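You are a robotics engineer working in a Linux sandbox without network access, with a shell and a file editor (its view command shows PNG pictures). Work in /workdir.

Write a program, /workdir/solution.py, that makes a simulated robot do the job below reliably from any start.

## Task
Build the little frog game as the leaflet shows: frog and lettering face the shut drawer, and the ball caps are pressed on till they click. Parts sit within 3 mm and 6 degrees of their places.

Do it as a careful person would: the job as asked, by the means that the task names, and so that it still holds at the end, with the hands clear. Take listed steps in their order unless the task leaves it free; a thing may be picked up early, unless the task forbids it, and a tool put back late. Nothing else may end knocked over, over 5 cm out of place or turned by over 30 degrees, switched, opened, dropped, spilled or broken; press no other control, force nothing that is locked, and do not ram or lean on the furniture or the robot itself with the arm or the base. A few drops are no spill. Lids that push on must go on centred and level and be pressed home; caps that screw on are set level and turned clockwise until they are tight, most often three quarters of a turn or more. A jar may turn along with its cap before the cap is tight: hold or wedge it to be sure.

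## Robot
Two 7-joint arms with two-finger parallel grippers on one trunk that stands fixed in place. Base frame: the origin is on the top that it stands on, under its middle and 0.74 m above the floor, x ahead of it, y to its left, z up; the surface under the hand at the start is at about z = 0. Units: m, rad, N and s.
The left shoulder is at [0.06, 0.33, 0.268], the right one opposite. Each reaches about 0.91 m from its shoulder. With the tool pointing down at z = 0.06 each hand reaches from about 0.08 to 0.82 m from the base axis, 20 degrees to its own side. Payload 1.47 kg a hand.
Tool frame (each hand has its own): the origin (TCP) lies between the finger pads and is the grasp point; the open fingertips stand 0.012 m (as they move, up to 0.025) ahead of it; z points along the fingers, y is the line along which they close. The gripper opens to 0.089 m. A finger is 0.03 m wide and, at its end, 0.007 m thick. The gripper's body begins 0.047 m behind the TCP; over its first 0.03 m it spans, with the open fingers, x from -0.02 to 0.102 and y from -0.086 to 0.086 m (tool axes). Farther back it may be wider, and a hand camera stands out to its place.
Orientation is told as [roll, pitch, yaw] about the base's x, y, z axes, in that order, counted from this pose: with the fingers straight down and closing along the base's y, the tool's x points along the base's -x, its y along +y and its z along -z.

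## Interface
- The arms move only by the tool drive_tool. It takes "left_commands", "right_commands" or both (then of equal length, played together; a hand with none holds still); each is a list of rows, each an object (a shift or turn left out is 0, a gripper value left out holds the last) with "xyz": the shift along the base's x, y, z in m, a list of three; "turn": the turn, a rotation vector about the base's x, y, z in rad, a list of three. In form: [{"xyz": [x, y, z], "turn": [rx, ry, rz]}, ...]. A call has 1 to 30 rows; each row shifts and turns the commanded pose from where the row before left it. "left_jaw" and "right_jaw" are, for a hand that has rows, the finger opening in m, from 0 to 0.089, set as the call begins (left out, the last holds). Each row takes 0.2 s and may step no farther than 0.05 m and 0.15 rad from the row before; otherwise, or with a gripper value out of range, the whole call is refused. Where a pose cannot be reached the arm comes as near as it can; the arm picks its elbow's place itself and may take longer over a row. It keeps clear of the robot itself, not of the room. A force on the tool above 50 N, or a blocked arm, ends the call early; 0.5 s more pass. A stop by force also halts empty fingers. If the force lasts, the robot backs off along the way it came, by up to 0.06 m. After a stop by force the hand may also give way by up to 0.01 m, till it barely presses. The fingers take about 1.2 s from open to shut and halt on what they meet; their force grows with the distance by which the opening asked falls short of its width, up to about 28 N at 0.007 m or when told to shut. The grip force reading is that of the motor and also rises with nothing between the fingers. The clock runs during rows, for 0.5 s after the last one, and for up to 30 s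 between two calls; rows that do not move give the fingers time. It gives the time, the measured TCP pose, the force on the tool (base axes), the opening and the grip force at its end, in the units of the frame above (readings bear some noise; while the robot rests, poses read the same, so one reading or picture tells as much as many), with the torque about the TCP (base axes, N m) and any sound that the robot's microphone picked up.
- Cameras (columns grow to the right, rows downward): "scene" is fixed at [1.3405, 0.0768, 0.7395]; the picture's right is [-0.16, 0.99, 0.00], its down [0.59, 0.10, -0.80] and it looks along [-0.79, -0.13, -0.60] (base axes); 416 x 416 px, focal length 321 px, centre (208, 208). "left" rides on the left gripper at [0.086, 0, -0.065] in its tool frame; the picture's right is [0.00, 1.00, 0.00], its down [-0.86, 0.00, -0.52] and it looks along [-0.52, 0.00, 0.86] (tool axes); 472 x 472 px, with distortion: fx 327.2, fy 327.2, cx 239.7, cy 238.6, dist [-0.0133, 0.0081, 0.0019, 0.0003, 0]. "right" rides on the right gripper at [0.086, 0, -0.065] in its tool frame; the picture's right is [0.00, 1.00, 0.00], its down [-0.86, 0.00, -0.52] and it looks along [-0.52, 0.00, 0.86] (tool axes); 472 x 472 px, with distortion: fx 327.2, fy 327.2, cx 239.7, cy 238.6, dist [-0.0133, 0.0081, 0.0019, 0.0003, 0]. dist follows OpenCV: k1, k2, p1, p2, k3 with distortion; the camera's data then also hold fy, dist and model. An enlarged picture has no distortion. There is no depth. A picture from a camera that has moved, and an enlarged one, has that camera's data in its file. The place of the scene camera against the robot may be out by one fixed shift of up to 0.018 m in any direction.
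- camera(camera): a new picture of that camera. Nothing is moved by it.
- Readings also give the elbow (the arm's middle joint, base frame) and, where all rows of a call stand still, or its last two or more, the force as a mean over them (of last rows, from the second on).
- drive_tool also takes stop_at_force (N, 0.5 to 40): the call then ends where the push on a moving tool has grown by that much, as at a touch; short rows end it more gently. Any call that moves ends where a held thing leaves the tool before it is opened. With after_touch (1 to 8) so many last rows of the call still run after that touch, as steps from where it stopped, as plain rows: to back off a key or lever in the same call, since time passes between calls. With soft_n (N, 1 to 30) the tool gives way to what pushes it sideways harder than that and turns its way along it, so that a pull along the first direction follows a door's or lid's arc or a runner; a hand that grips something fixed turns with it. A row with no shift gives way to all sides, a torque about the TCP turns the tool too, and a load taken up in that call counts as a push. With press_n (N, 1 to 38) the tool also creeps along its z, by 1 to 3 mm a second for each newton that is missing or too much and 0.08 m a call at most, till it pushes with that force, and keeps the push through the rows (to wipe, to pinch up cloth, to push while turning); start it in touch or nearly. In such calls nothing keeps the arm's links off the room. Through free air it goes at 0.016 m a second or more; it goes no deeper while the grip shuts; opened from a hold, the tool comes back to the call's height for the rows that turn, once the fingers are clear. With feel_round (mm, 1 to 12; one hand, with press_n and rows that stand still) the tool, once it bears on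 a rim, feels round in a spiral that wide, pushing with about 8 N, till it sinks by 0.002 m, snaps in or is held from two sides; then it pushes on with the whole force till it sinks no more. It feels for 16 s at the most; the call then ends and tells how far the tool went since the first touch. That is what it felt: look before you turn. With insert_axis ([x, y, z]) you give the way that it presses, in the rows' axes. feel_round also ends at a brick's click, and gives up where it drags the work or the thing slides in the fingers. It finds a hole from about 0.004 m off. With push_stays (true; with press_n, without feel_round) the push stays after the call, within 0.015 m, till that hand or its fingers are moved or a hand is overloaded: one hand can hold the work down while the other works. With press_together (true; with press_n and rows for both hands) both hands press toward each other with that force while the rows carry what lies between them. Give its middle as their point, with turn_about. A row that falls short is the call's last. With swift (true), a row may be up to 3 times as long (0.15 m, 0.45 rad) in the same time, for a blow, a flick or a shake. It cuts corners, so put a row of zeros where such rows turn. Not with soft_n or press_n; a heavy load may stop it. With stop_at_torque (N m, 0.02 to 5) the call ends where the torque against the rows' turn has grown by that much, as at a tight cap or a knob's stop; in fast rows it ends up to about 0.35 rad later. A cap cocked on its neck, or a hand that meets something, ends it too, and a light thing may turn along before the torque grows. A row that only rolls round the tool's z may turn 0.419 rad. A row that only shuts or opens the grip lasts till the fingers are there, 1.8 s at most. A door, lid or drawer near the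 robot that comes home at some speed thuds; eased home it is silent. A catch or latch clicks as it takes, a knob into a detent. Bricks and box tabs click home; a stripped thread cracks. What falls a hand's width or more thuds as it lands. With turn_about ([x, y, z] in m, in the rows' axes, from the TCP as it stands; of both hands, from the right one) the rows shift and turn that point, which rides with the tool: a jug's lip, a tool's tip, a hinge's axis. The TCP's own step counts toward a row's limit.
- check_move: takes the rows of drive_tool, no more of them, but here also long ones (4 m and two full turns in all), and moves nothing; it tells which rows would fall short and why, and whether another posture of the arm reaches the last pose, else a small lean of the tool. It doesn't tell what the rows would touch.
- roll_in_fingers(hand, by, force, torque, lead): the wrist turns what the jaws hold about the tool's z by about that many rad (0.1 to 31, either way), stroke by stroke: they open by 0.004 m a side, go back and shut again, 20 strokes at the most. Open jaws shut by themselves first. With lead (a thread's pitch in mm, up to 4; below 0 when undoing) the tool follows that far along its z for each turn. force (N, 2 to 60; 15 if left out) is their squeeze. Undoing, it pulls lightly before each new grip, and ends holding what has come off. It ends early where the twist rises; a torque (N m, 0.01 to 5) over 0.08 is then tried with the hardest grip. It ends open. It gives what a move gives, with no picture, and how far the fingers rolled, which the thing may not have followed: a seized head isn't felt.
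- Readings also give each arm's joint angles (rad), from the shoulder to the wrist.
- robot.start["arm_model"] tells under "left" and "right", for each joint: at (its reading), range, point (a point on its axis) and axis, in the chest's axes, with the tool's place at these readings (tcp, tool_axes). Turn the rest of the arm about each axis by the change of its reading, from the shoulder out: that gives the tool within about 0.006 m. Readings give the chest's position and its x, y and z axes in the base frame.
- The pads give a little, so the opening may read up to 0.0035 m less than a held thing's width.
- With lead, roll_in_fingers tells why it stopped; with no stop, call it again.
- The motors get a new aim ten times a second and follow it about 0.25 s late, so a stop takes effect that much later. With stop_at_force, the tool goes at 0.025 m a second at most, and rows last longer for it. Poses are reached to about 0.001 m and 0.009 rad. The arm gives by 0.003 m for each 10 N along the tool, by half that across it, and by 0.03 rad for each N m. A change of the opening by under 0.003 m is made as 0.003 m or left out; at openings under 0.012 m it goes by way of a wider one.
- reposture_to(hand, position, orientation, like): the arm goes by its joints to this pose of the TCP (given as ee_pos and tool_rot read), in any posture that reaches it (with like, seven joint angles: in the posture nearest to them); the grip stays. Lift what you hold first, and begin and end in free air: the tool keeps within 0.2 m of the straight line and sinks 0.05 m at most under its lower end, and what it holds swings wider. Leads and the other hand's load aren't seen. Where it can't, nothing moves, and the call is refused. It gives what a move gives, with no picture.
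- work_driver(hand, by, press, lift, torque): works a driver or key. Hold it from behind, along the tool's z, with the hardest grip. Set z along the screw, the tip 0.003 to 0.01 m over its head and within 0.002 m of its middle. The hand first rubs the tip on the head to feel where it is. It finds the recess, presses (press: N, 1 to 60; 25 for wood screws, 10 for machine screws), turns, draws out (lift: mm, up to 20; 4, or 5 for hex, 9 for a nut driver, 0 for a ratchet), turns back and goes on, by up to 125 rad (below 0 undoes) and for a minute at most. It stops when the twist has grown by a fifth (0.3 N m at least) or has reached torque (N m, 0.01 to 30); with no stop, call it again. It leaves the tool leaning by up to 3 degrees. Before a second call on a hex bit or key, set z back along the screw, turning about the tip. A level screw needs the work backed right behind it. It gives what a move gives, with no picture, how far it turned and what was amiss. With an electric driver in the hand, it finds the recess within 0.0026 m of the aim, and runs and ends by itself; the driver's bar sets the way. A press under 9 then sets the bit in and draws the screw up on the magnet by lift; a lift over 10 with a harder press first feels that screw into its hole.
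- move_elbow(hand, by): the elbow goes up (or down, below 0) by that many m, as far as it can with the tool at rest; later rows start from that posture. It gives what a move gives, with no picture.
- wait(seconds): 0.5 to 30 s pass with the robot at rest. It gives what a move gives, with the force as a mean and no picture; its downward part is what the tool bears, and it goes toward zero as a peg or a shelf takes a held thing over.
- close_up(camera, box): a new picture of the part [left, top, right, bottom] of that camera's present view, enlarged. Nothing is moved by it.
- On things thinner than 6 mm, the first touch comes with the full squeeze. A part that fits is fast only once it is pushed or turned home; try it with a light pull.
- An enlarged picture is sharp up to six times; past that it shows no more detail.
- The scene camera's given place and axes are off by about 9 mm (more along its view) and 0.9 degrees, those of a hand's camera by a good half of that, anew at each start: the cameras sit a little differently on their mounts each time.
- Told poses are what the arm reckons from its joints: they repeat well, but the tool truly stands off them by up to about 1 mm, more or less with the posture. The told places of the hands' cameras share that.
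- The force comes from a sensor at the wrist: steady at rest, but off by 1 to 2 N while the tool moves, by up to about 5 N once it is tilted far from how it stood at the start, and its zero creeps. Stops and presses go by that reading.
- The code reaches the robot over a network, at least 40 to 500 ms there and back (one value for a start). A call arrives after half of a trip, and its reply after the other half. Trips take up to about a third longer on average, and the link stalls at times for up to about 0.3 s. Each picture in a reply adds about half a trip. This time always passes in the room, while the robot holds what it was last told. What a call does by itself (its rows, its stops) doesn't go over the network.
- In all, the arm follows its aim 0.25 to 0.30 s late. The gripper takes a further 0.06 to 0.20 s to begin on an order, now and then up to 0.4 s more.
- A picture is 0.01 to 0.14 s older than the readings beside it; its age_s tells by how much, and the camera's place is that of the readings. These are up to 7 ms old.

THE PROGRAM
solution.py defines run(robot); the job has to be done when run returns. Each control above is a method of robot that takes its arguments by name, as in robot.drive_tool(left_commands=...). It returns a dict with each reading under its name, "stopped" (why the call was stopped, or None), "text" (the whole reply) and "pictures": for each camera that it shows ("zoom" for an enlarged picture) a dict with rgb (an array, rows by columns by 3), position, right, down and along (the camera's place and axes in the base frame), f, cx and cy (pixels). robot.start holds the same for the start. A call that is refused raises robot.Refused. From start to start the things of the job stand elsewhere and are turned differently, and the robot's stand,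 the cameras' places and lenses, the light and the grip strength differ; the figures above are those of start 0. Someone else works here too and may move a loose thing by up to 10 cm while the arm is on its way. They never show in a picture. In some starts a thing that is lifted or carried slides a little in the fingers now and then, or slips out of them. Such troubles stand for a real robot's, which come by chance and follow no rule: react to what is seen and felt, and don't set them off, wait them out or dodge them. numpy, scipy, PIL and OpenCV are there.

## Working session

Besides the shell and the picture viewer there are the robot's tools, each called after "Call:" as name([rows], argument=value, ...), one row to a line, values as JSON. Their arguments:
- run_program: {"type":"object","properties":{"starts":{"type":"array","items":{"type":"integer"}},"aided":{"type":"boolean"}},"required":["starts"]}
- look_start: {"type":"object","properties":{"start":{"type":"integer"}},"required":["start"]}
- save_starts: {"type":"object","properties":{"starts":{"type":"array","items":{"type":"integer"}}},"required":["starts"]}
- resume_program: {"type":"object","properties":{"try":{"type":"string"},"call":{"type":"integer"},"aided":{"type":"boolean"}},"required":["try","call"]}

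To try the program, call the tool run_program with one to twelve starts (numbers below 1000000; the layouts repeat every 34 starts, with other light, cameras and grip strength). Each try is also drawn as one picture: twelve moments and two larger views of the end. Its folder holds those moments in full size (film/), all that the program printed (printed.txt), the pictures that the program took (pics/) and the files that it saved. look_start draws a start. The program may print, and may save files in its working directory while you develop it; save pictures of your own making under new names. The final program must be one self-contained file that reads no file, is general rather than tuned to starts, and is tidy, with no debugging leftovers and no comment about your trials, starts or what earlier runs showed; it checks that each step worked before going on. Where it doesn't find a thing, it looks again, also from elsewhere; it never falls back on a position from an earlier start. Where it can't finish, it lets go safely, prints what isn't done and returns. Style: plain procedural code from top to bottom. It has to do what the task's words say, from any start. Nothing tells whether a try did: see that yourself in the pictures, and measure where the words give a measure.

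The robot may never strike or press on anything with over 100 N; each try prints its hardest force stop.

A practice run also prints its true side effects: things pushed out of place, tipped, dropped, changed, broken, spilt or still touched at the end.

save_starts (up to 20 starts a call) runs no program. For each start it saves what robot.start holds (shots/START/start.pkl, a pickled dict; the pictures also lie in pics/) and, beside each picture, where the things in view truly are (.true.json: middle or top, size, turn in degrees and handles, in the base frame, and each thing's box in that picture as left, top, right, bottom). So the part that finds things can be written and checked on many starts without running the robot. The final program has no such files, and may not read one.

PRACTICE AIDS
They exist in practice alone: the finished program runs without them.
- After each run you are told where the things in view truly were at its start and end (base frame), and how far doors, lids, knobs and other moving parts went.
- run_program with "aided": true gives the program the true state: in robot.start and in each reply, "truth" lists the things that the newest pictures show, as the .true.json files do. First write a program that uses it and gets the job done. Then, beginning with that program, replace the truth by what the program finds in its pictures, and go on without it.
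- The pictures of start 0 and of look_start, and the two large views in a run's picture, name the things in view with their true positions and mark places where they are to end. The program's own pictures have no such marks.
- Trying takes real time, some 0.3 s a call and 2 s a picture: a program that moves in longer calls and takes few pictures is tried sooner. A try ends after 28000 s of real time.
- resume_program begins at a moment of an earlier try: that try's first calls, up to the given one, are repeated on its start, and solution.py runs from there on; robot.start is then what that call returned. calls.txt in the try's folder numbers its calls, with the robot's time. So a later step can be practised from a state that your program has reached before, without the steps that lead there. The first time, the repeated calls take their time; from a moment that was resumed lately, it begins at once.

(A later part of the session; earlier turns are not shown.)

View /tmp/a.png

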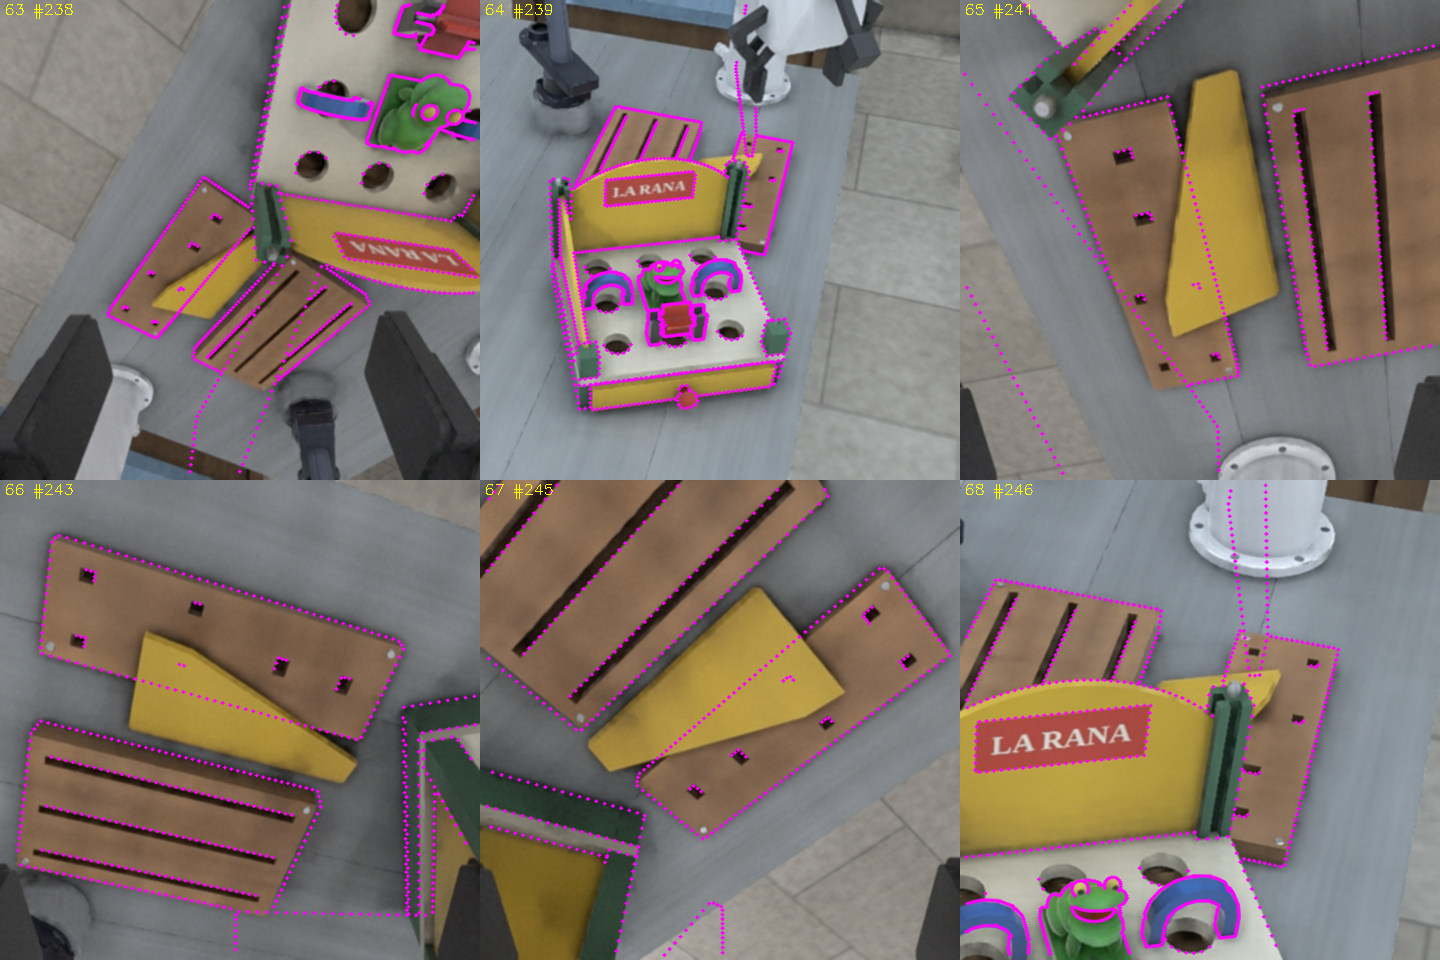

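```bash
cd /workdir && wc -l src/*.py && ls; cat /tmp/p.py
```

```text
  117 src/10_geometry.py
  174 src/20_models.py
  220 src/30_vision.py
  133 src/40_search.py
  301 src/50_motion.py
  219 src/60_survey.py
  189 src/70_grasps.py
  119 src/75_lane.py
  342 src/80_handling.py
  183 src/90_steps.py
 1997 total
backup
dev
pics
runs
shots
solution.py
src
start0
import re
def sub(f,a,b,n=1):
    s=open('src/'+f).read();assert s.count(a)>=1,(f,a);assert n==0 or s.count(a)==n,(f,a,s.count(a));open('src/'+f,'w').write(s.replace(a,b))
```

```bash
cd /workdir && cat src/10_geometry.py src/20_models.py
```

```text
"""Builds the little frog game in the order of its leaflet.

Every part is known by a model made of convex pieces. It is found by matching
that model to the colours and edges in the pictures, taken with a grasp that
fits both where it lies and where it goes, measured again in the hand, put in
by feel and then checked in its place. The right arm does the work.

Lengths are in mm, angles in rad, and poses are 4 x 4 matrices.
"""
import bisect
import contextlib
import functools
import itertools

import cv2
import numpy as np
from numpy.linalg import inv, norm
from scipy import ndimage, optimize, sparse, spatial
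from scipy.spatial.transform import Rotation

PI = np.pi
DEG = PI / 180
X_AXIS, Y_AXIS, Z_AXIS = np.eye(3)


# ---------------------------------------------------------------- geometry

def shift(x=0.0, y=0.0, z=0.0):
    pose = np.eye(4)
    pose[:3, 3] = x, y, z
    return pose


def spin(vector):
    pose = np.eye(4)
    pose[:3, :3] = cv2.Rodrigues(np.asarray(vector, float))[0]
    return pose


def frame(axes, place):
    pose = shift(*place)
    pose[:3, :3] = Rotation.from_matrix(axes).as_matrix()
    return pose


def twist(six):
    return shift(*six[:3]) @ spin(six[3:])


def flat(x, y, yaw, z=0.0):
    return shift(x, y, z) @ spin(yaw * Z_AXIS)


def carry(pose, points):
    return np.asarray(points, float) @ pose[:3, :3].T + pose[:3, 3]


def turn_between(first, second):
    """The rotation vector, in base axes, that turns one pose into the other."""
    return Rotation.from_matrix(second[:3, :3] @ first[:3, :3].T).as_rotvec()


def yaw_of(pose):
    return np.arctan2(pose[1, 0], pose[0, 0])


def unit(vectors):
    return vectors / (norm(vectors, axis=-1, keepdims=True) + 1e-12)


def ramp(values, low, high):
    return np.clip((values - low) / (high - low), 0, 1)


def level_grid(middle, reach, step):
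    steps = np.arange(-int(reach / step), int(reach / step) + 1) * step
    return np.stack(np.meshgrid(steps, steps, [0], indexing='ij'), -1)[:, :, 0] + np.asarray(middle, float)


def solid(colour, points):
    points = np.asarray(points, float)
    hull = spatial.ConvexHull(points)
    middle = points.mean(0)
    return dict(colour=colour, corners=points, faces=hull.simplices, middle=middle,
                planes=np.unique(hull.equations.round(6), axis=0),
                radius=norm(points - middle, axis=1).max())


def box(colour, xs, ys, zs, pose=np.eye(4)):
    return solid(colour, carry(pose, list(itertools.product(xs, ys, zs))))


def slab(colour, outline, half):
    """An outline in x and z, as thick along y as twice half."""
    return solid(colour, [(x, y, z) for x, z in outline for y in (-half, half)])


def lathe(colour, profile, pose=np.eye(4), sides=24):
    angles = np.arange(sides) * 2 * PI / sides
    return solid(colour, carry(pose, [(r * np.cos(a), r * np.sin(a), z) for r, z in profile for a in angles]))


def egg(colour, middle, radii, tilt=0.0):
    profile = [(np.sin(a), np.cos(a)) for a in np.linspace(0.15, PI - 0.15, 9)]
    return lathe(colour, profile, shift(*middle) @ spin(tilt * X_AXIS) @ np.diag([*radii, 1]), 18)


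def skin(pieces, spacing=4.0):
    """Points all over the surface of the pieces."""
    points = [piece['corners'] for piece in pieces]
    for piece in pieces:
        for a, b, c in piece['corners'][piece['faces']]:
            count = int(max(norm(b - a), norm(c - a), norm(c - b)) / spacing) + 1
            i, j = np.triu_indices(count + 1)
            points.append(a + np.outer(i, b - a) / count + np.outer(j - i, c - a) / count)
    points = np.vstack(points)
    return points[np.unique(np.round(points / spacing * 1.3), axis=0, return_index=True)[1]]


# ---------------------------------------------------------------- the parts

FLOOR, DECK = 9.0, 58.0
SHORT_TOP, TALL_TOP, PIN_TOP = 93.0, 168.0, 177.0
LEAN = 1 / np.tan(60 * DEG)  # how far the leaflet's face leans back for each mm of height
SIDES = (-1, 1)
ALONG_X, ALONG_Y = spin(PI / 2 * Y_AXIS), spin(PI / 2 * X_AXIS)


def sockets(height, places):
    """Square holes in a top at that height, each given by its x, y and half sizes."""
    return [box('hole', (x - w, x + w), (y - d, y + d), (height, height + 0.02)) for x, y, w, d in places]


def case_pieces():
    """Origin on the table under the middle; the opening faces -y."""
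    pieces = [box('green', (-120, 120), (-110, 110), (3, FLOOR)),
              box('green', (-120, 120), (100, 110), (FLOOR, DECK - 12))]
    pieces += [box('green', (s * 100, s * 120), (-110, 110), (FLOOR, DECK - 12)) for s in SIDES]
    pieces += [box('cream', (-120, 120), (-110, 110), (DECK - 12, DECK))]
    pieces += [lathe('hole', [(16, DECK), (16, DECK + 0.02)], shift(x, y)) for x in (-68, 0, 68) for y in (-64, 2, 64)]
    pieces += sockets(DECK, [(x + s * 23.5, 2, 4.2, 4.6) for x in (-68, 68) for s in SIDES] + [(s * 26, -64, 4.6, 6.6) for s in SIDES])
    for s in SIDES:
        pieces += [box('green', (s * 98, s * 120), (-110, -88), (DECK, SHORT_TOP)),
                   box('green', (s * 98, s * 120), (88, 110), (DECK, TALL_TOP)),
                   lathe('steel', [(3.7, TALL_TOP), (3.7, PIN_TOP - 2), (2.6, PIN_TOP)], shift(s * 110, 100)),
                   lathe('steel', [(3, DECK), (3, DECK + 7), (1.8, DECK + 9)], shift(0, 2 + s * 22))]
    return pieces


def drawer_pieces():
    """Origin at the bottom, in the middle of the front plate's back; the knob faces -y."""
    flank = [(98, 0), (98, 185), (93, 195)]
    pieces = [solid('wood', [(s * x, y, z) for s in SIDES for x, y in flank for z in (0, 4)]),
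              box('wood', (-93, 93), (190, 195), (4, 32))]
    for s in SIDES:
        pieces += [solid('wood', [(s * x, y, z) for x, y in flank + [(93, 0)] for z in (4, 32)]),
                   box('wood', (s * 31.5, s * 36.5), (0, 190), (4, 32))]
    knob = shift(0, -8, 19) @ ALONG_Y
    return pieces + [box('yellow', (-108, 108), (-7.8, 0), (0.5, 37)), lathe('red', [(5.5, 0), (5.5, 9)], knob),
                     lathe('red', [(5.5, 9), (11, 13), (11, 20.5), (6.5, 23.5)], knob)]


def frog_pieces():
    """Origin under the middle of its plate; it faces -y."""
    pieces = [box('frog', (-23, 23), (-29, 29), (0, 10)), egg('frog', (0, 5, 29.5), (18, 24.5, 17), -0.58)]
    for s in SIDES:
        pieces += [egg('frog', (s * 16.3, 10.7, 21), (6.3, 16.4, 9.7), -0.1), egg('frog', (s * 12, -17, 21), (3.7, 3.7, 12))]
    pieces += [egg('frog', (0, -18.4, 38), (16.4, 16.7, 5.4), 0.16), egg('red', (0, -9.4, 45), (13.9, 11.5, 7.4)),
               egg('frog', (0, -14.1, 56), (17.8, 18.8, 6), -0.49)]
    return pieces + [egg('yellow', (s * 10, -10, 61), (5, 5, 5)) for s in SIDES]


def peg(colour, x, half_x, half_y):
    return solid(colour, [(x + i * (half_x - cut), j * (half_y - cut), z)
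                          for i in SIDES for j in SIDES for cut, z in ((0, 0), (0, -8), (2, -10))])


def bridge_pieces():
    """Origin between its shoulders."""
    ring = [[(r * np.cos(a), 17 + r * np.sin(a)) for r in (19, 29)] for a in np.linspace(0, PI, 9)]
    return ([peg('blue', s * 23.5, 3.6, 4) for s in SIDES]
            + [box('blue', (s * 19, s * 29), (-6, 6), (0, 17)) for s in SIDES]
            + [slab('blue', first + second, 6) for first, second in zip(ring, ring[1:])])


def post_pieces():
    """Origin at its shoulder; the notch runs along x."""
    prongs = [solid('black', [(x, s * y, z) for x in (-6, 6) for y, z in ((3, 27), (9, 27), (9, 40), (6, 40), (3, 33))])
              for s in SIDES]
    return [peg('black', 0, 4, 6), box('black', (-6, 6), (-9, 9), (0, 27))] + prongs


def wheel_pieces():
    """Origin in its middle; the axle runs along x."""
    return ([lathe('steel', [(1.5, -31), (2.4, -29), (2.4, 29), (1.5, 31)], ALONG_X), lathe('red', [(4.9, -19), (4.9, 19)], ALONG_X)]
            + [box('red', (-16, 16), (-19, 19), (-1.3, 1.3), spin(s * PI / 4 * X_AXIS)) for s in SIDES])


def cap_pieces():
    """Origin under the middle of its foot."""
    return [lathe('red', [(12.5, 0), (12.5, 11), (7, 13)]),
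            lathe('red', [(7, 13), (11, 18), (12.5, 24), (10.5, 31), (5.2, 35)])]


def back_pieces():
    """Origin in the middle of the bottom edge; the lettering faces -y."""
    arc = [(x, 132 - 147.3 + np.sqrt(147.3 ** 2 - x * x)) for x in np.linspace(-103, 103, 17)]
    return [slab('yellow', [(-103, 0), (103, 0)] + arc, 3), box('red', (-55, 55), (-3.2, -3), (72, 112))]


def side_pieces():
    """Origin in the middle of the bottom edge; the tall end is at +x."""
    return [slab('yellow', [(-93, 0), (93, 0), (93, 98), (60, 94), (-93, 30)], 3)]


@functools.lru_cache(maxsize=64)
def hand_boxes(width, play=0):
    """Low and high corners, in the tool's frame, of boxes that cover the gripper as it opens from this width by the play."""
    half, tip = width / 2, finger_tip(width)
    fingers = [(16, 7, 38.5, 0), (9, 14, 40, 8.5), (14, 17, 50, 39), (8, 28, 60, 45), (8, 48, 90, 58)]
    boxes = [((-x, x), (s * half, s * (half + play / 2 + y)), (tip - far, tip - near)) for x, y, far, near in fingers for s in SIDES]
    boxes += [((-24, 24), (-52, 52), (-100, -46)), ((-37, 37), (-52, 52), (-160, -100)), ((-46, 46), (-46, 46), (-230, -160)),
              ((-58, -24), (-16, 16), (-122, -78)), ((24, 112), (-16, 16), (-104, -78)), ((72, 112), (-16, 16), (-78, -62))]
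    return np.sort(np.array(boxes, float), axis=2).transpose(2, 0, 1)


def finger_tip(width):
    """How far the finger tips stand ahead of the tool's origin at this opening."""
    return np.sqrt(55 ** 2 - (width / 2 - 9) ** 2) - 30


def hand_body(pose, width):
    low, high = hand_boxes(width)
    return dict(pose=pose, pieces=[box('hand', *zip(a, b)) for a, b in zip(low[:10], high[:10])]
                + [box('hand', (-24, 24), (-52, 52), (-160, -46))])


def arm_body(chain, tool):
    """The arm's links and the hand's camera, as they hide things from the scene camera."""
    ball = egg('hand', (0, 0, 0), (52, 52, 52))['corners'][::5]
    ends = np.vstack([chain[[0, 3, 4, 6]], carry(tool, (0, 0, -150))])
    links = [solid('hand', np.vstack([first + ball, second + ball])) for first, second in zip(ends, ends[1:])]
    return dict(pose=np.eye(4), pieces=links + [box('hand', (24, 112), (-16, 16), (-104, -62), tool)])


PIECES = {'case': case_pieces(), 'drawer': drawer_pieces(), 'frog': frog_pieces(), 'bridge': bridge_pieces(),
          'post': post_pieces(), 'wheel': wheel_pieces(), 'cap': cap_pieces(), 'back': back_pieces(), 'side': side_pieces()}
PIECES['peg rack'] = [box('wood', (-125, 125), (-40, 40), (0, 16.5))] + sockets(16.5, [(x, 0, 4.6, 6.6) for x in (-95, -45)])
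PIECES['peg rack'] += sockets(16.5, [(x, s * 23.5, 4.6, 4.2) for x in (25, 100) for s in SIDES])
PIECES['board rack'] = [box('wood', (-120, 120), (-70, 70), (0, 22))] + sockets(22, [(0, y, 104.5, 3.6) for y in (-50, 0, 50)])
PIECES['leaflet'] = [solid('paper', [(x, y, z) for x in (-230, 230) for y, z in ((0, 0), (268 * LEAN, 268), (197, 0))])]
PIECES['robot'] = [box('steel', (-120, 85), (-33, 33), (0, 112)), lathe('steel', [(20, 0), (20, 500)])]
PIECES['robot'] += [lathe('steel', [(68, 0), (68, height)], shift(60, y)) for y, height in ((-330, 330), (330, 580))]

SLOTS = {'peg rack': [('post', flat(x, 0, 0, 16)) for x in (-95, -45)] + [('bridge', flat(x, 0, PI / 2, 16)) for x in (25, 100)],
         'board rack': [('back', shift(0, 50, 4))] + [('side', shift(0, y, 4)) for y in (0, -50)]}
PARTS = ['drawer', 'frog', 'bridge 1', 'bridge 2', 'post 1', 'post 2', 'wheel', 'back', 'side 1', 'side 2', 'cap 1', 'cap 2']
WORLD = {}  # every known thing by name; a part that sits in the case or a rack also has that base and its seat there


def body_of(kind, pose):
    return dict(kind=kind, pose=pose, pieces=PIECES[kind])


def corners_of(body):
    return carry(body['pose'], np.vstack([piece['corners'] for piece in body['pieces']]))


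def extent(body):
    """The middle of a body and the radius of a ball round it."""
    corners = corners_of(body)
    middle = (corners.min(0) + corners.max(0)) / 2
    return middle, norm(corners - middle, axis=1).max()


def contents(name):
    return [part for part, body in WORLD.items() if body.get('base') == name]


def filled(kind, pose):
    """A body with the parts that sit in it; a rack that isn't known yet is full."""
    slots = [(WORLD[part]['kind'], WORLD[part]['seat']) for part in contents(kind)] if kind in WORLD else SLOTS.get(kind, [])
    extra = [solid(piece['colour'], carry(slot, piece['corners'])) for part, slot in slots for piece in PIECES[part]]
    return dict(kind=kind, pose=pose, pieces=PIECES[kind] + extra)


def move_base(name, pose):
    """Sets the pose of a thing, and of the parts that sit in it."""
    WORLD[name]['pose'] = pose
    for part in contents(name):
        WORLD[part]['pose'] = pose @ WORLD[part]['seat']
```

```bash
cd /workdir && cat src/30_vision.py src/40_search.py
```

```text
# ---------------------------------------------------------------- seeing

MOUNT = {'right': np.eye(4), 'scene': np.eye(4)}  # where each camera truly is, seen from its told place
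GREY = {}  # how a plain grey looks in each camera


def told_eye(picture):
    axes = np.array([picture['right'], picture['down'], picture['along']]).T
    return frame(axes, 1000 * np.asarray(picture['position']))


def table_grey(picture):
    """The commonest colour of the table's top ahead of the robot, as logarithms."""
    seen = carry(inv(told_eye(picture)), level_grid((450, -200, 0), 300, 8).reshape(-1, 3))
    pixels = ([picture['cx'], picture['cy']] + picture['f'] * seen[:, :2] / seen[:, 2:]).astype(int)
    pixels = pixels[(seen[:, 2] > 0) & (pixels.min(1) >= 0) & (pixels.max(1) < len(picture['rgb']))]
    logs = np.log(picture['rgb'][pixels[:, 1], pixels[:, 0]] + 4.0)
    tint = logs - logs.mean(1, keepdims=True)
    near = np.ones(len(logs), bool)
    for _ in range(5):
        distance = norm(tint - np.median(tint[near], 0), axis=1)
        near = distance < max(0.1, np.quantile(distance, 0.2))
    return np.median(tint[near], 0) + np.median(logs[near])


def colour_masks(logs):
    """For each colour of the models, how much each pixel looks like it, from 0 to 1."""
    warm, lemon, light = logs[..., 0] - logs[..., 1], logs[..., 1] - logs[..., 2], logs.max(2)
    masks = dict(red=ramp(warm - 0.6 * np.maximum(lemon, 0), 0.27, 0.5),
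                 yellow=ramp(lemon - abs(warm - 0.2), 0.42, 0.66),
                 frog=ramp(np.minimum(-1.4 * warm, lemon), 0.26, 0.44),
                 blue=ramp(-lemon, 0.25, 0.45))
    plain = 1 - np.max(list(masks.values()), 0)
    masks['wood'] = plain * ramp(np.minimum(warm, lemon), 0.07, 0.19)
    masks['green'] = plain * ramp(np.minimum(-warm, lemon + 0.15), 0.08, 0.2)
    plain = plain - masks['wood'] - masks['green']
    masks['hole'] = ramp(-light, -0.55, 0.55)
    masks['cream'] = plain * ramp(light, -0.3, 0.5)
    masks['black'] = (1 - masks['green']) * np.minimum(1, plain + masks['wood'] * 0.5) * ramp(-light, 0.15, 0.75)
    return {colour: mask.astype(np.float32) for colour, mask in masks.items()}


def view_of(picture, camera, screens):
    """A picture made ready for matching; the screens are the hand, the arm and the load as they stood."""
    rgb = cv2.GaussianBlur(picture['rgb'].astype(np.float32), (0, 0), 0.8)
    return dict(camera=camera, told=told_eye(picture), f=picture['f'], screens=screens, rgb=rgb, size=len(rgb),
                centre=np.array([picture['cx'], picture['cy']]) - 0.5,
                masks=colour_masks(np.log(rgb + 4) - GREY[camera]))


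def eye_of(view):
    return view['told'] @ MOUNT[view['camera']]


def project(view, points, eye=None):
    seen = carry(inv(eye_of(view) if eye is None else eye), points)
    return view['centre'] + view['f'] * seen[..., :2] / np.maximum(seen[..., 2:], 1)


def rays(view, pixels):
    eye = eye_of(view)
    return eye[:3, 3], unit(np.c_[(pixels - view['centre']) / view['f'], np.ones(len(pixels))] @ eye[:3, :3].T)


def on_level(origin, directions, height):
    return origin + directions * ((height - origin[2]) / np.minimum(directions[:, 2], -1e-3))[:, None]


def first_hits(origin, directions, bodies):
    """For each ray, how far it goes and the number of the piece that it meets (-1 for none)."""
    reach, which = np.full(len(directions), np.inf), np.full(len(directions), -1)
    number = 0
    for body in bodies:
        start, ways = carry(inv(body['pose']), origin), directions @ body['pose'][:3, :3]
        for piece in body['pieces']:
            offset = piece['middle'] - start
            near = np.flatnonzero(offset @ offset - np.maximum(ways @ offset, 0) ** 2 < piece['radius'] ** 2)
            if len(near):
                slopes = ways[near] @ piece['planes'][:, :3].T + 1e-12
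                steps = -(piece['planes'][:, :3] @ start + piece['planes'][:, 3]) / slopes
                enter = np.where(slopes < 0, steps, -np.inf).max(1)
                hit = (enter > 0) & (enter < np.where(slopes > 0, steps, np.inf).min(1)) & (enter < reach[near])
                reach[near[hit]], which[near[hit]] = enter[hit], number
            number += 1
    return reach, which


def colours_of(bodies):
    return np.array([piece['colour'] for body in bodies for piece in body['pieces']] + [''])


def rim_of(view, body, piece, spacing):
    """Points on the outline of one piece as the camera sees it, with their outward normals in the picture."""
    pixels = project(view, carry(body['pose'], piece['corners']))
    ring = cv2.convexHull(pixels.astype(np.float32), returnPoints=False)[:, 0]
    ring = np.r_[ring, ring[0]]
    sides = np.diff(pixels[ring], axis=0)
    lengths = norm(sides, axis=1)
    marks = np.r_[0, np.cumsum(np.maximum(lengths / spacing, np.clip(lengths / 3 - 1, 1e-9, 3)).clip(0, 100))]
    places = np.linspace(0, marks[-1], max(8, int(marks[-1])), endpoint=False) + marks[-1] / 997
    side = np.minimum(np.searchsorted(marks, places) - 1, len(sides) - 1)
    share = ((places - marks[side]) / np.diff(marks)[side])[:, None]
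    points = piece['corners'][ring[side]] * (1 - share) + piece['corners'][ring[side + 1]] * share
    return points, unit(sides[side, ::-1] * [1, -1])


def outline(view, body, others):
    """The points of a body that the view should show as a change of colour."""
    span = np.ptp(project(view, corners_of(body)), axis=0).max()
    spacing = np.clip(span / 45, 1.5, 9)
    eye = eye_of(view)
    parts = [(number, *rim_of(view, body, piece, spacing)) for number, piece in enumerate(body['pieces'])
             if piece['colour'] in view['masks'] and carry(inv(eye) @ body['pose'], piece['corners'])[:, 2].min() > 5]
    if not parts:
        return np.zeros((0, 3)), np.zeros((0, 2)), np.zeros(0, str)
    numbers = np.concatenate([np.full(len(points), number) for number, points, _ in parts])
    points, normals = (np.vstack([part[k] for part in parts]) for k in (1, 2))
    places = carry(body['pose'], points)
    pixels = project(view, places)
    bodies = [body] + view['screens'] + others
    colours = colours_of(bodies)
    inner = first_hits(*rays(view, pixels - 1.5 * normals), bodies)[1]
    reach, outer = first_hits(*rays(view, pixels + 2.5 * normals), bodies)
    own, beside = colours[numbers], colours[outer]
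    good = (inner == numbers) & (beside != own) & (pixels.min(1) > 4) & (pixels.max(1) < view['size'] - 5)
    good &= (reach > norm(places - eye[:3, 3], axis=1) - 12) | ((outer < len(body['pieces'])) & (outer >= 0))
    good &= ~((own == 'black') & np.isin(beside, ('hand', 'hole', 'green')))
    wall = ((project(view, places - 12 * Z_AXIS) - pixels) * normals).sum(1)
    good &= (own != 'hole') | (wall > 0) | (wall < -14)
    return points[good], normals[good], own[good]


def sample(image, pixels):
    pixels = pixels.astype(np.float32)
    return cv2.remap(image, pixels[..., 0], pixels[..., 1], cv2.INTER_LINEAR, borderMode=cv2.BORDER_REPLICATE)


def match_edges(view, body, others, reach):
    """Looks across the outline, up to reach mm to each side, for the edges that belong to it."""
    points, normals, colours = outline(view, body, others)
    if len(points) == 0:
        return None
    places = carry(body['pose'], points)
    pixels = project(view, places)
    grain = carry(inv(eye_of(view)), places)[:, 2] / view['f']
    half = int(np.clip(reach / np.median(grain), 2, 150)) + 3
    steps = np.arange(-half, half + 1.0)
    line = pixels[:, None] + steps[:, None] * normals[:, None]
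    rgb, mask = sample(view['rgb'], line), np.zeros(line.shape[:2])
    for colour in set(colours):
        mask[colours == colour] = sample(view['masks'][colour], line[colours == colour])
    slope = norm(rgb[:, 2:] - rgb[:, :-2], axis=2)[:, 1:-1]
    fall = np.maximum(mask[:, :-4] - mask[:, 4:], 0)
    merit = np.sqrt(slope) * fall * (1 - 0.5 * abs(steps[2:-2]) / half)
    rows, best = np.arange(len(points)), merit[:, 1:-1].argmax(1) + 1
    found = fall[rows, best] > 0.15
    best = np.clip(best + np.array([slope[rows, best + k] for k in (-1, 0, 1)]).argmax(0) - 1, 1, slope.shape[1] - 2)
    before, peak, after = (slope[rows, best + k] for k in (-1, 0, 1))
    offset = steps[2:-2][best] + np.clip(0.5 * (before - after) / np.minimum(before - 2 * peak + after, -1e-6), -1, 1)
    return dict(view=view, points=points[found], normals=normals[found], grain=grain[found], total=len(points),
                pixels=(pixels + offset[:, None] * normals)[found])


def misses(match, pose, eye=None):
    """How far, in mm, each found edge lies outside the outline of a body at this pose."""
    pixels = project(match['view'], carry(pose, match['points']), eye)
    return ((match['pixels'] - pixels) * match['normals']).sum(1) * match['grain']


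def robust_step(errors, slopes, scales, priors, values):
    """Least squares that plays down outliers, with every unknown drawn toward zero by its prior."""
    for widen in (4, 2, 1, 1, 1):
        weights = 1 / (1 + ((errors + slopes @ values) / (scales * widen)) ** 2) ** 2 / scales ** 2
        values = np.linalg.solve(slopes.T @ (slopes * weights[:, None]) + np.diag(1 / np.square(priors)),
                                 -slopes.T @ (errors * weights))
    return values


def fit(body, views, others, reach, leeway, axes=None, slack=0.0):
    """Moves a body onto its edges in the views.

    leeway tells how freely it may shift along and turn about each of the axes (those of the base if none
    are given), and slack how far each view as a whole may be off. The result carries the share of the
    outline that was found in place, as its score.
    """
    body = dict(body, score=0.0, matches=[])
    pivot = frame(np.eye(3) if axes is None else axes[:3, :3], extent(body)[0])
    start, six = inv(pivot) @ body['pose'], np.zeros(6)
    nudges = np.array([0.1] * 3 + [0.001] * 3)
    for band in np.geomspace(reach, 0.8, 3 + int(np.log2(reach))):
        matches = [match_edges(view, body, others, band) for view in views]
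        matches = [match for match in matches if match and len(match['points']) > 5]
        if not matches:
            return dict(body, matches=[])
        errors, slopes, scales = [], [], []
        for k, match in enumerate(matches):
            error = misses(match, body['pose'])
            slope = np.zeros((len(error), 6 + 3 * len(matches)))
            for i, nudge in enumerate(np.diag(nudges)):
                slope[:, i] = (misses(match, pivot @ twist(six + nudge) @ start) - error) / nudges[i]
            slope[:, 6 + 3 * k:9 + 3 * k] = np.c_[match['normals'], match['grain']]
            errors.append(error - slope[:, :6] @ six)
            slopes.append(slope)
            scales.append(np.maximum(match['grain'] * 1.2, band / 3))
        priors = np.r_[leeway, [slack + 1e-3, slack + 1e-3, 0.5] * len(matches)]
        errors, slopes, scales = np.concatenate(errors), np.vstack(slopes), np.concatenate(scales)
        now = np.r_[six, np.zeros(3 * len(matches))]
        values = robust_step(errors, slopes, scales, priors, now)
        six = values[:6]
        body['pose'] = pivot @ twist(six) @ start
    close = abs(errors + slopes @ values) < np.maximum(2 * scales, 0.6)
    return dict(body, matches=matches, score=close.sum() / (sum(match['total'] for match in matches) + 5))


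def best_fit(body, views, others, trials, axes=None, slack=0.0):
    """Fits with each (reach, leeway) in turn; a later, freer fit counts only where it is clearly better."""
    fits = [fit(body, views, others, reach, leeway, axes, slack) for reach, leeway in trials]
    return fits[np.argmax([found['score'] - 0.075 * rank for rank, found in enumerate(fits)])]


# ---------------------------------------------------------------- searching

WORKPLACE = (450.0, -150.0)
MARKS = {'case': 'green', 'drawer': 'wood', 'board rack': 'yellow', 'peg rack': 'blue', 'frog': 'frog', 'wheel': 'red', 'cap': 'red',
         'bridge': 'blue', 'post': 'black', 'back': 'yellow', 'side': 'yellow'}
UPS = {'cap': [X_AXIS, Z_AXIS], 'post': [X_AXIS, Y_AXIS], 'bridge': [Y_AXIS, -Y_AXIS]}  # what points up in a part at rest, if not its z
LATTICE = [unit(np.array(up, float)) for up in itertools.product((0, 1, -1), repeat=3) if any(up)]


def resting(kind, up):
    """The pose of a thing that rests on the table with that direction up and its middle over the origin."""
    turn = frame(Rotation.align_vectors([Z_AXIS], [up])[0].as_matrix(), (0, 0, 0))
    corners = corners_of(body_of(kind, turn))
    return shift(*-(corners.min(0) + corners.max(0))[:2] / 2, 0 if kind == 'case' else -corners[:, 2].min()) @ turn


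def tumbles(kind):
    """What may point up in a part that has fallen, less the directions that look the same."""
    if kind == 'cap':
        return [up for up in LATTICE if up[0] >= 0 and up[1] == 0]
    return [up for up in LATTICE if kind in ('frog', 'side') or tuple(up[:2]) >= (0, 0)]


def turned(poses, yaws=range(0, 360, 12)):
    """Each of the poses, turned about the upright by each of these degrees."""
    return [flat(0, 0, yaw * DEG) @ pose for pose in poses for yaw in yaws]


def centred(body):
    """The pose of a body moved till its middle is over the origin."""
    return shift(*-extent(body)[0][:2]) @ body['pose']


def levels(points, ground):
    """The height of what a thing would lie on at each of the points."""
    origin = np.array([*WORKPLACE, 1e6])
    ways = unit(points.reshape(-1, 3) * [1, 1, 0] - origin)
    return np.maximum(0, origin[2] + first_hits(origin, ways, ground)[0] * ways[:, 2]).reshape(points.shape[:-1])


def rectified(view, grid, colours, others):
    """Where a view has a free sight of the points of a level grid, and its masks of the colours there."""
    eye = eye_of(view)
    pixels, ways = project(view, grid), (grid - eye[:3, 3]).reshape(-1, 3)
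    bodies = others + view['screens']
    reach, which = first_hits(eye[:3, 3], unit(ways), bodies)
    alike = colours + ['paper'] + (['hole', 'green', 'steel'] if 'black' in colours else [])
    free = (reach > norm(ways, axis=1)) & ~np.isin(colours_of(bodies)[which], alike) & (ways @ eye[:3, 2] > 0)
    free = ndimage.binary_erosion(free.reshape(grid.shape[:2]), border_value=1) & (pixels.min(2) > 0) & (pixels.max(2) < view['size'] - 1)
    blur = max(0.3, 0.4 * norm(grid[0, 1] - grid[0, 0]) * view['f'] / norm(ways, axis=1).mean())
    masks = {colour: cv2.GaussianBlur(ramp(view['masks'][colour], 0.5, 0.85), (0, 0), blur) for colour in colours}
    return free.astype(np.float32), {colour: free * sample(mask, pixels) for colour, mask in masks.items()}


def spots(kind, views, others, count, ground=(), least=0.004):
    """The places on the table, or on the things of the ground, where the views best agree on the colour of this kind of thing."""
    middle, radius = extent(filled(kind, resting(kind, UPS.get(kind, [Z_AXIS])[0])))
    step = 5.0 if radius < 60 else 10.0
    grid = level_grid((*WORKPLACE, min(middle[2], 35)), 600, step)
    grid[..., 2] += levels(grid, ground)
    seen, votes = np.full(grid.shape[:2], 0.4), np.zeros(grid.shape[:2])
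    for view in views:
        free, masks = rectified(view, grid, [MARKS[kind]], others)
        weight = ramp(-unit(grid - eye_of(view)[:3, 3])[..., 2], 0.3, 0.7)
        seen, votes = seen + free * weight, votes + masks[MARKS[kind]] * weight
    share = ndimage.gaussian_filter((votes / seen) ** 2, 0.4 * radius / step)
    peaks = np.argwhere((share == ndimage.maximum_filter(share, int(radius / step) | 1)) & (share > least))
    return [grid[i, j] for i, j in sorted(peaks, key=lambda peak: -share[tuple(peak)])[:count]]


def guesses(kind, views, others, near, reach, starts):
    """Slides the thing's picture, in each of the starting poses, over the views; gives (overlap, pose), the best first."""
    model = filled(kind, starts[0])
    middle, radius = extent(model)
    middle, step = np.r_[near[:2], min(middle[2], corners_of(model)[:, 2].min() + DECK)], radius / 13
    colours = sorted(set(colours_of([model])) & set(views[0]['masks']))
    numbers = np.array([colours.index(colour) if colour in colours else -1 for colour in colours_of([model])])
    sights = []
    for view in views:
        origin = eye_of(view)[:3, 3]
        window = level_grid(middle, 1.15 * radius / max(0.5, unit(origin - middle)[2]), step)
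        free, masks = rectified(view, level_grid(middle, (len(window) // 2 + int(reach / step) + 0.5) * step, step), colours, others)
        if free.mean() > 0.15:
            sights.append((origin, unit(window.reshape(-1, 3) - origin), len(window), free, masks, np.max(list(masks.values()), 0)))
    found = []
    for start in starts if sights else []:
        pose = shift(*middle[:2]) @ start
        common, total = 0, 0
        for origin, ways, size, free, masks, coloured in sights:
            which = first_hits(origin, ways, [dict(model, pose=pose)])[1].reshape(size, size)
            slide = lambda image, shape: cv2.matchTemplate(image.astype(np.float32), shape.astype(np.float32), cv2.TM_CCORR)
            common = common + sum(slide(masks[colour], numbers[which] == k) for k, colour in enumerate(colours))
            total = total + slide(0.1 + 0.9 * free, numbers[which] >= 0) + slide(coloured, ndimage.binary_dilation(which >= 0, iterations=3))
        overlap = 2 * common / (total + 1)
        cell = np.array(np.unravel_index(overlap.argmax(), overlap.shape))
        found.append((overlap.max(), shift(*(cell - len(overlap) // 2) * step) @ pose))
    return sorted(found, key=lambda guess: -guess[0])


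def clearest(views, others, middle, radius, count):
    """The views that show a place best."""
    def worth(view):
        sight = eye_of(view)[:3, 3] - middle
        free = rectified(view, level_grid(middle, radius, radius / 4), [], others)[0]
        return free.mean() ** 2 * view['f'] * sight[2] / (sight @ sight)
    worths = np.array([worth(view) for view in views])
    return [views[k] for k in np.argsort(-worths)[:count] if worths[k] >= 0.3 * worths.max()]


def on_table(reach):
    """The leeway of a thing that rests on the table."""
    return reach, reach, 0.2, 0.001, 0.001, 0.2


def locate(kind, views, others, near, reach, starts=None, fallen=False):
    """The best fit of this kind of thing within reach of a place; its merit joins outline and colours."""
    starts = starts or turned([resting(kind, up) for up in UPS.get(kind, [Z_AXIS])])
    model = filled(kind, starts[0])
    middle, radius = extent(model)
    band, views = max(4, radius / 7), clearest(views, others, np.r_[near[:2], middle[2]], radius, 3)
    leeway, tries = ((8, 8, 8, 0.3, 0.3, 0.3), 12) if fallen else (on_table(band), 4)
    best, tried = dict(model, merit=0.0, score=0.0), []
    for overlap, pose in guesses(kind, views, others, near, reach, starts):
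        if len(tried) == tries or overlap < 0.2 or overlap + 1 < 2 * best['merit']:
            break
        if all(norm(turn_between(pose, other)) > 0.7 for other in tried):
            tried.append(pose)
            body = fit(dict(model, pose=pose), views, others, band * (1 + fallen), leeway, slack=0.3)
            body.update(overlap=overlap, merit=(overlap + body['score']) / 2)
            best = max(best, body, key=lambda each: each['merit'])
    return best
```

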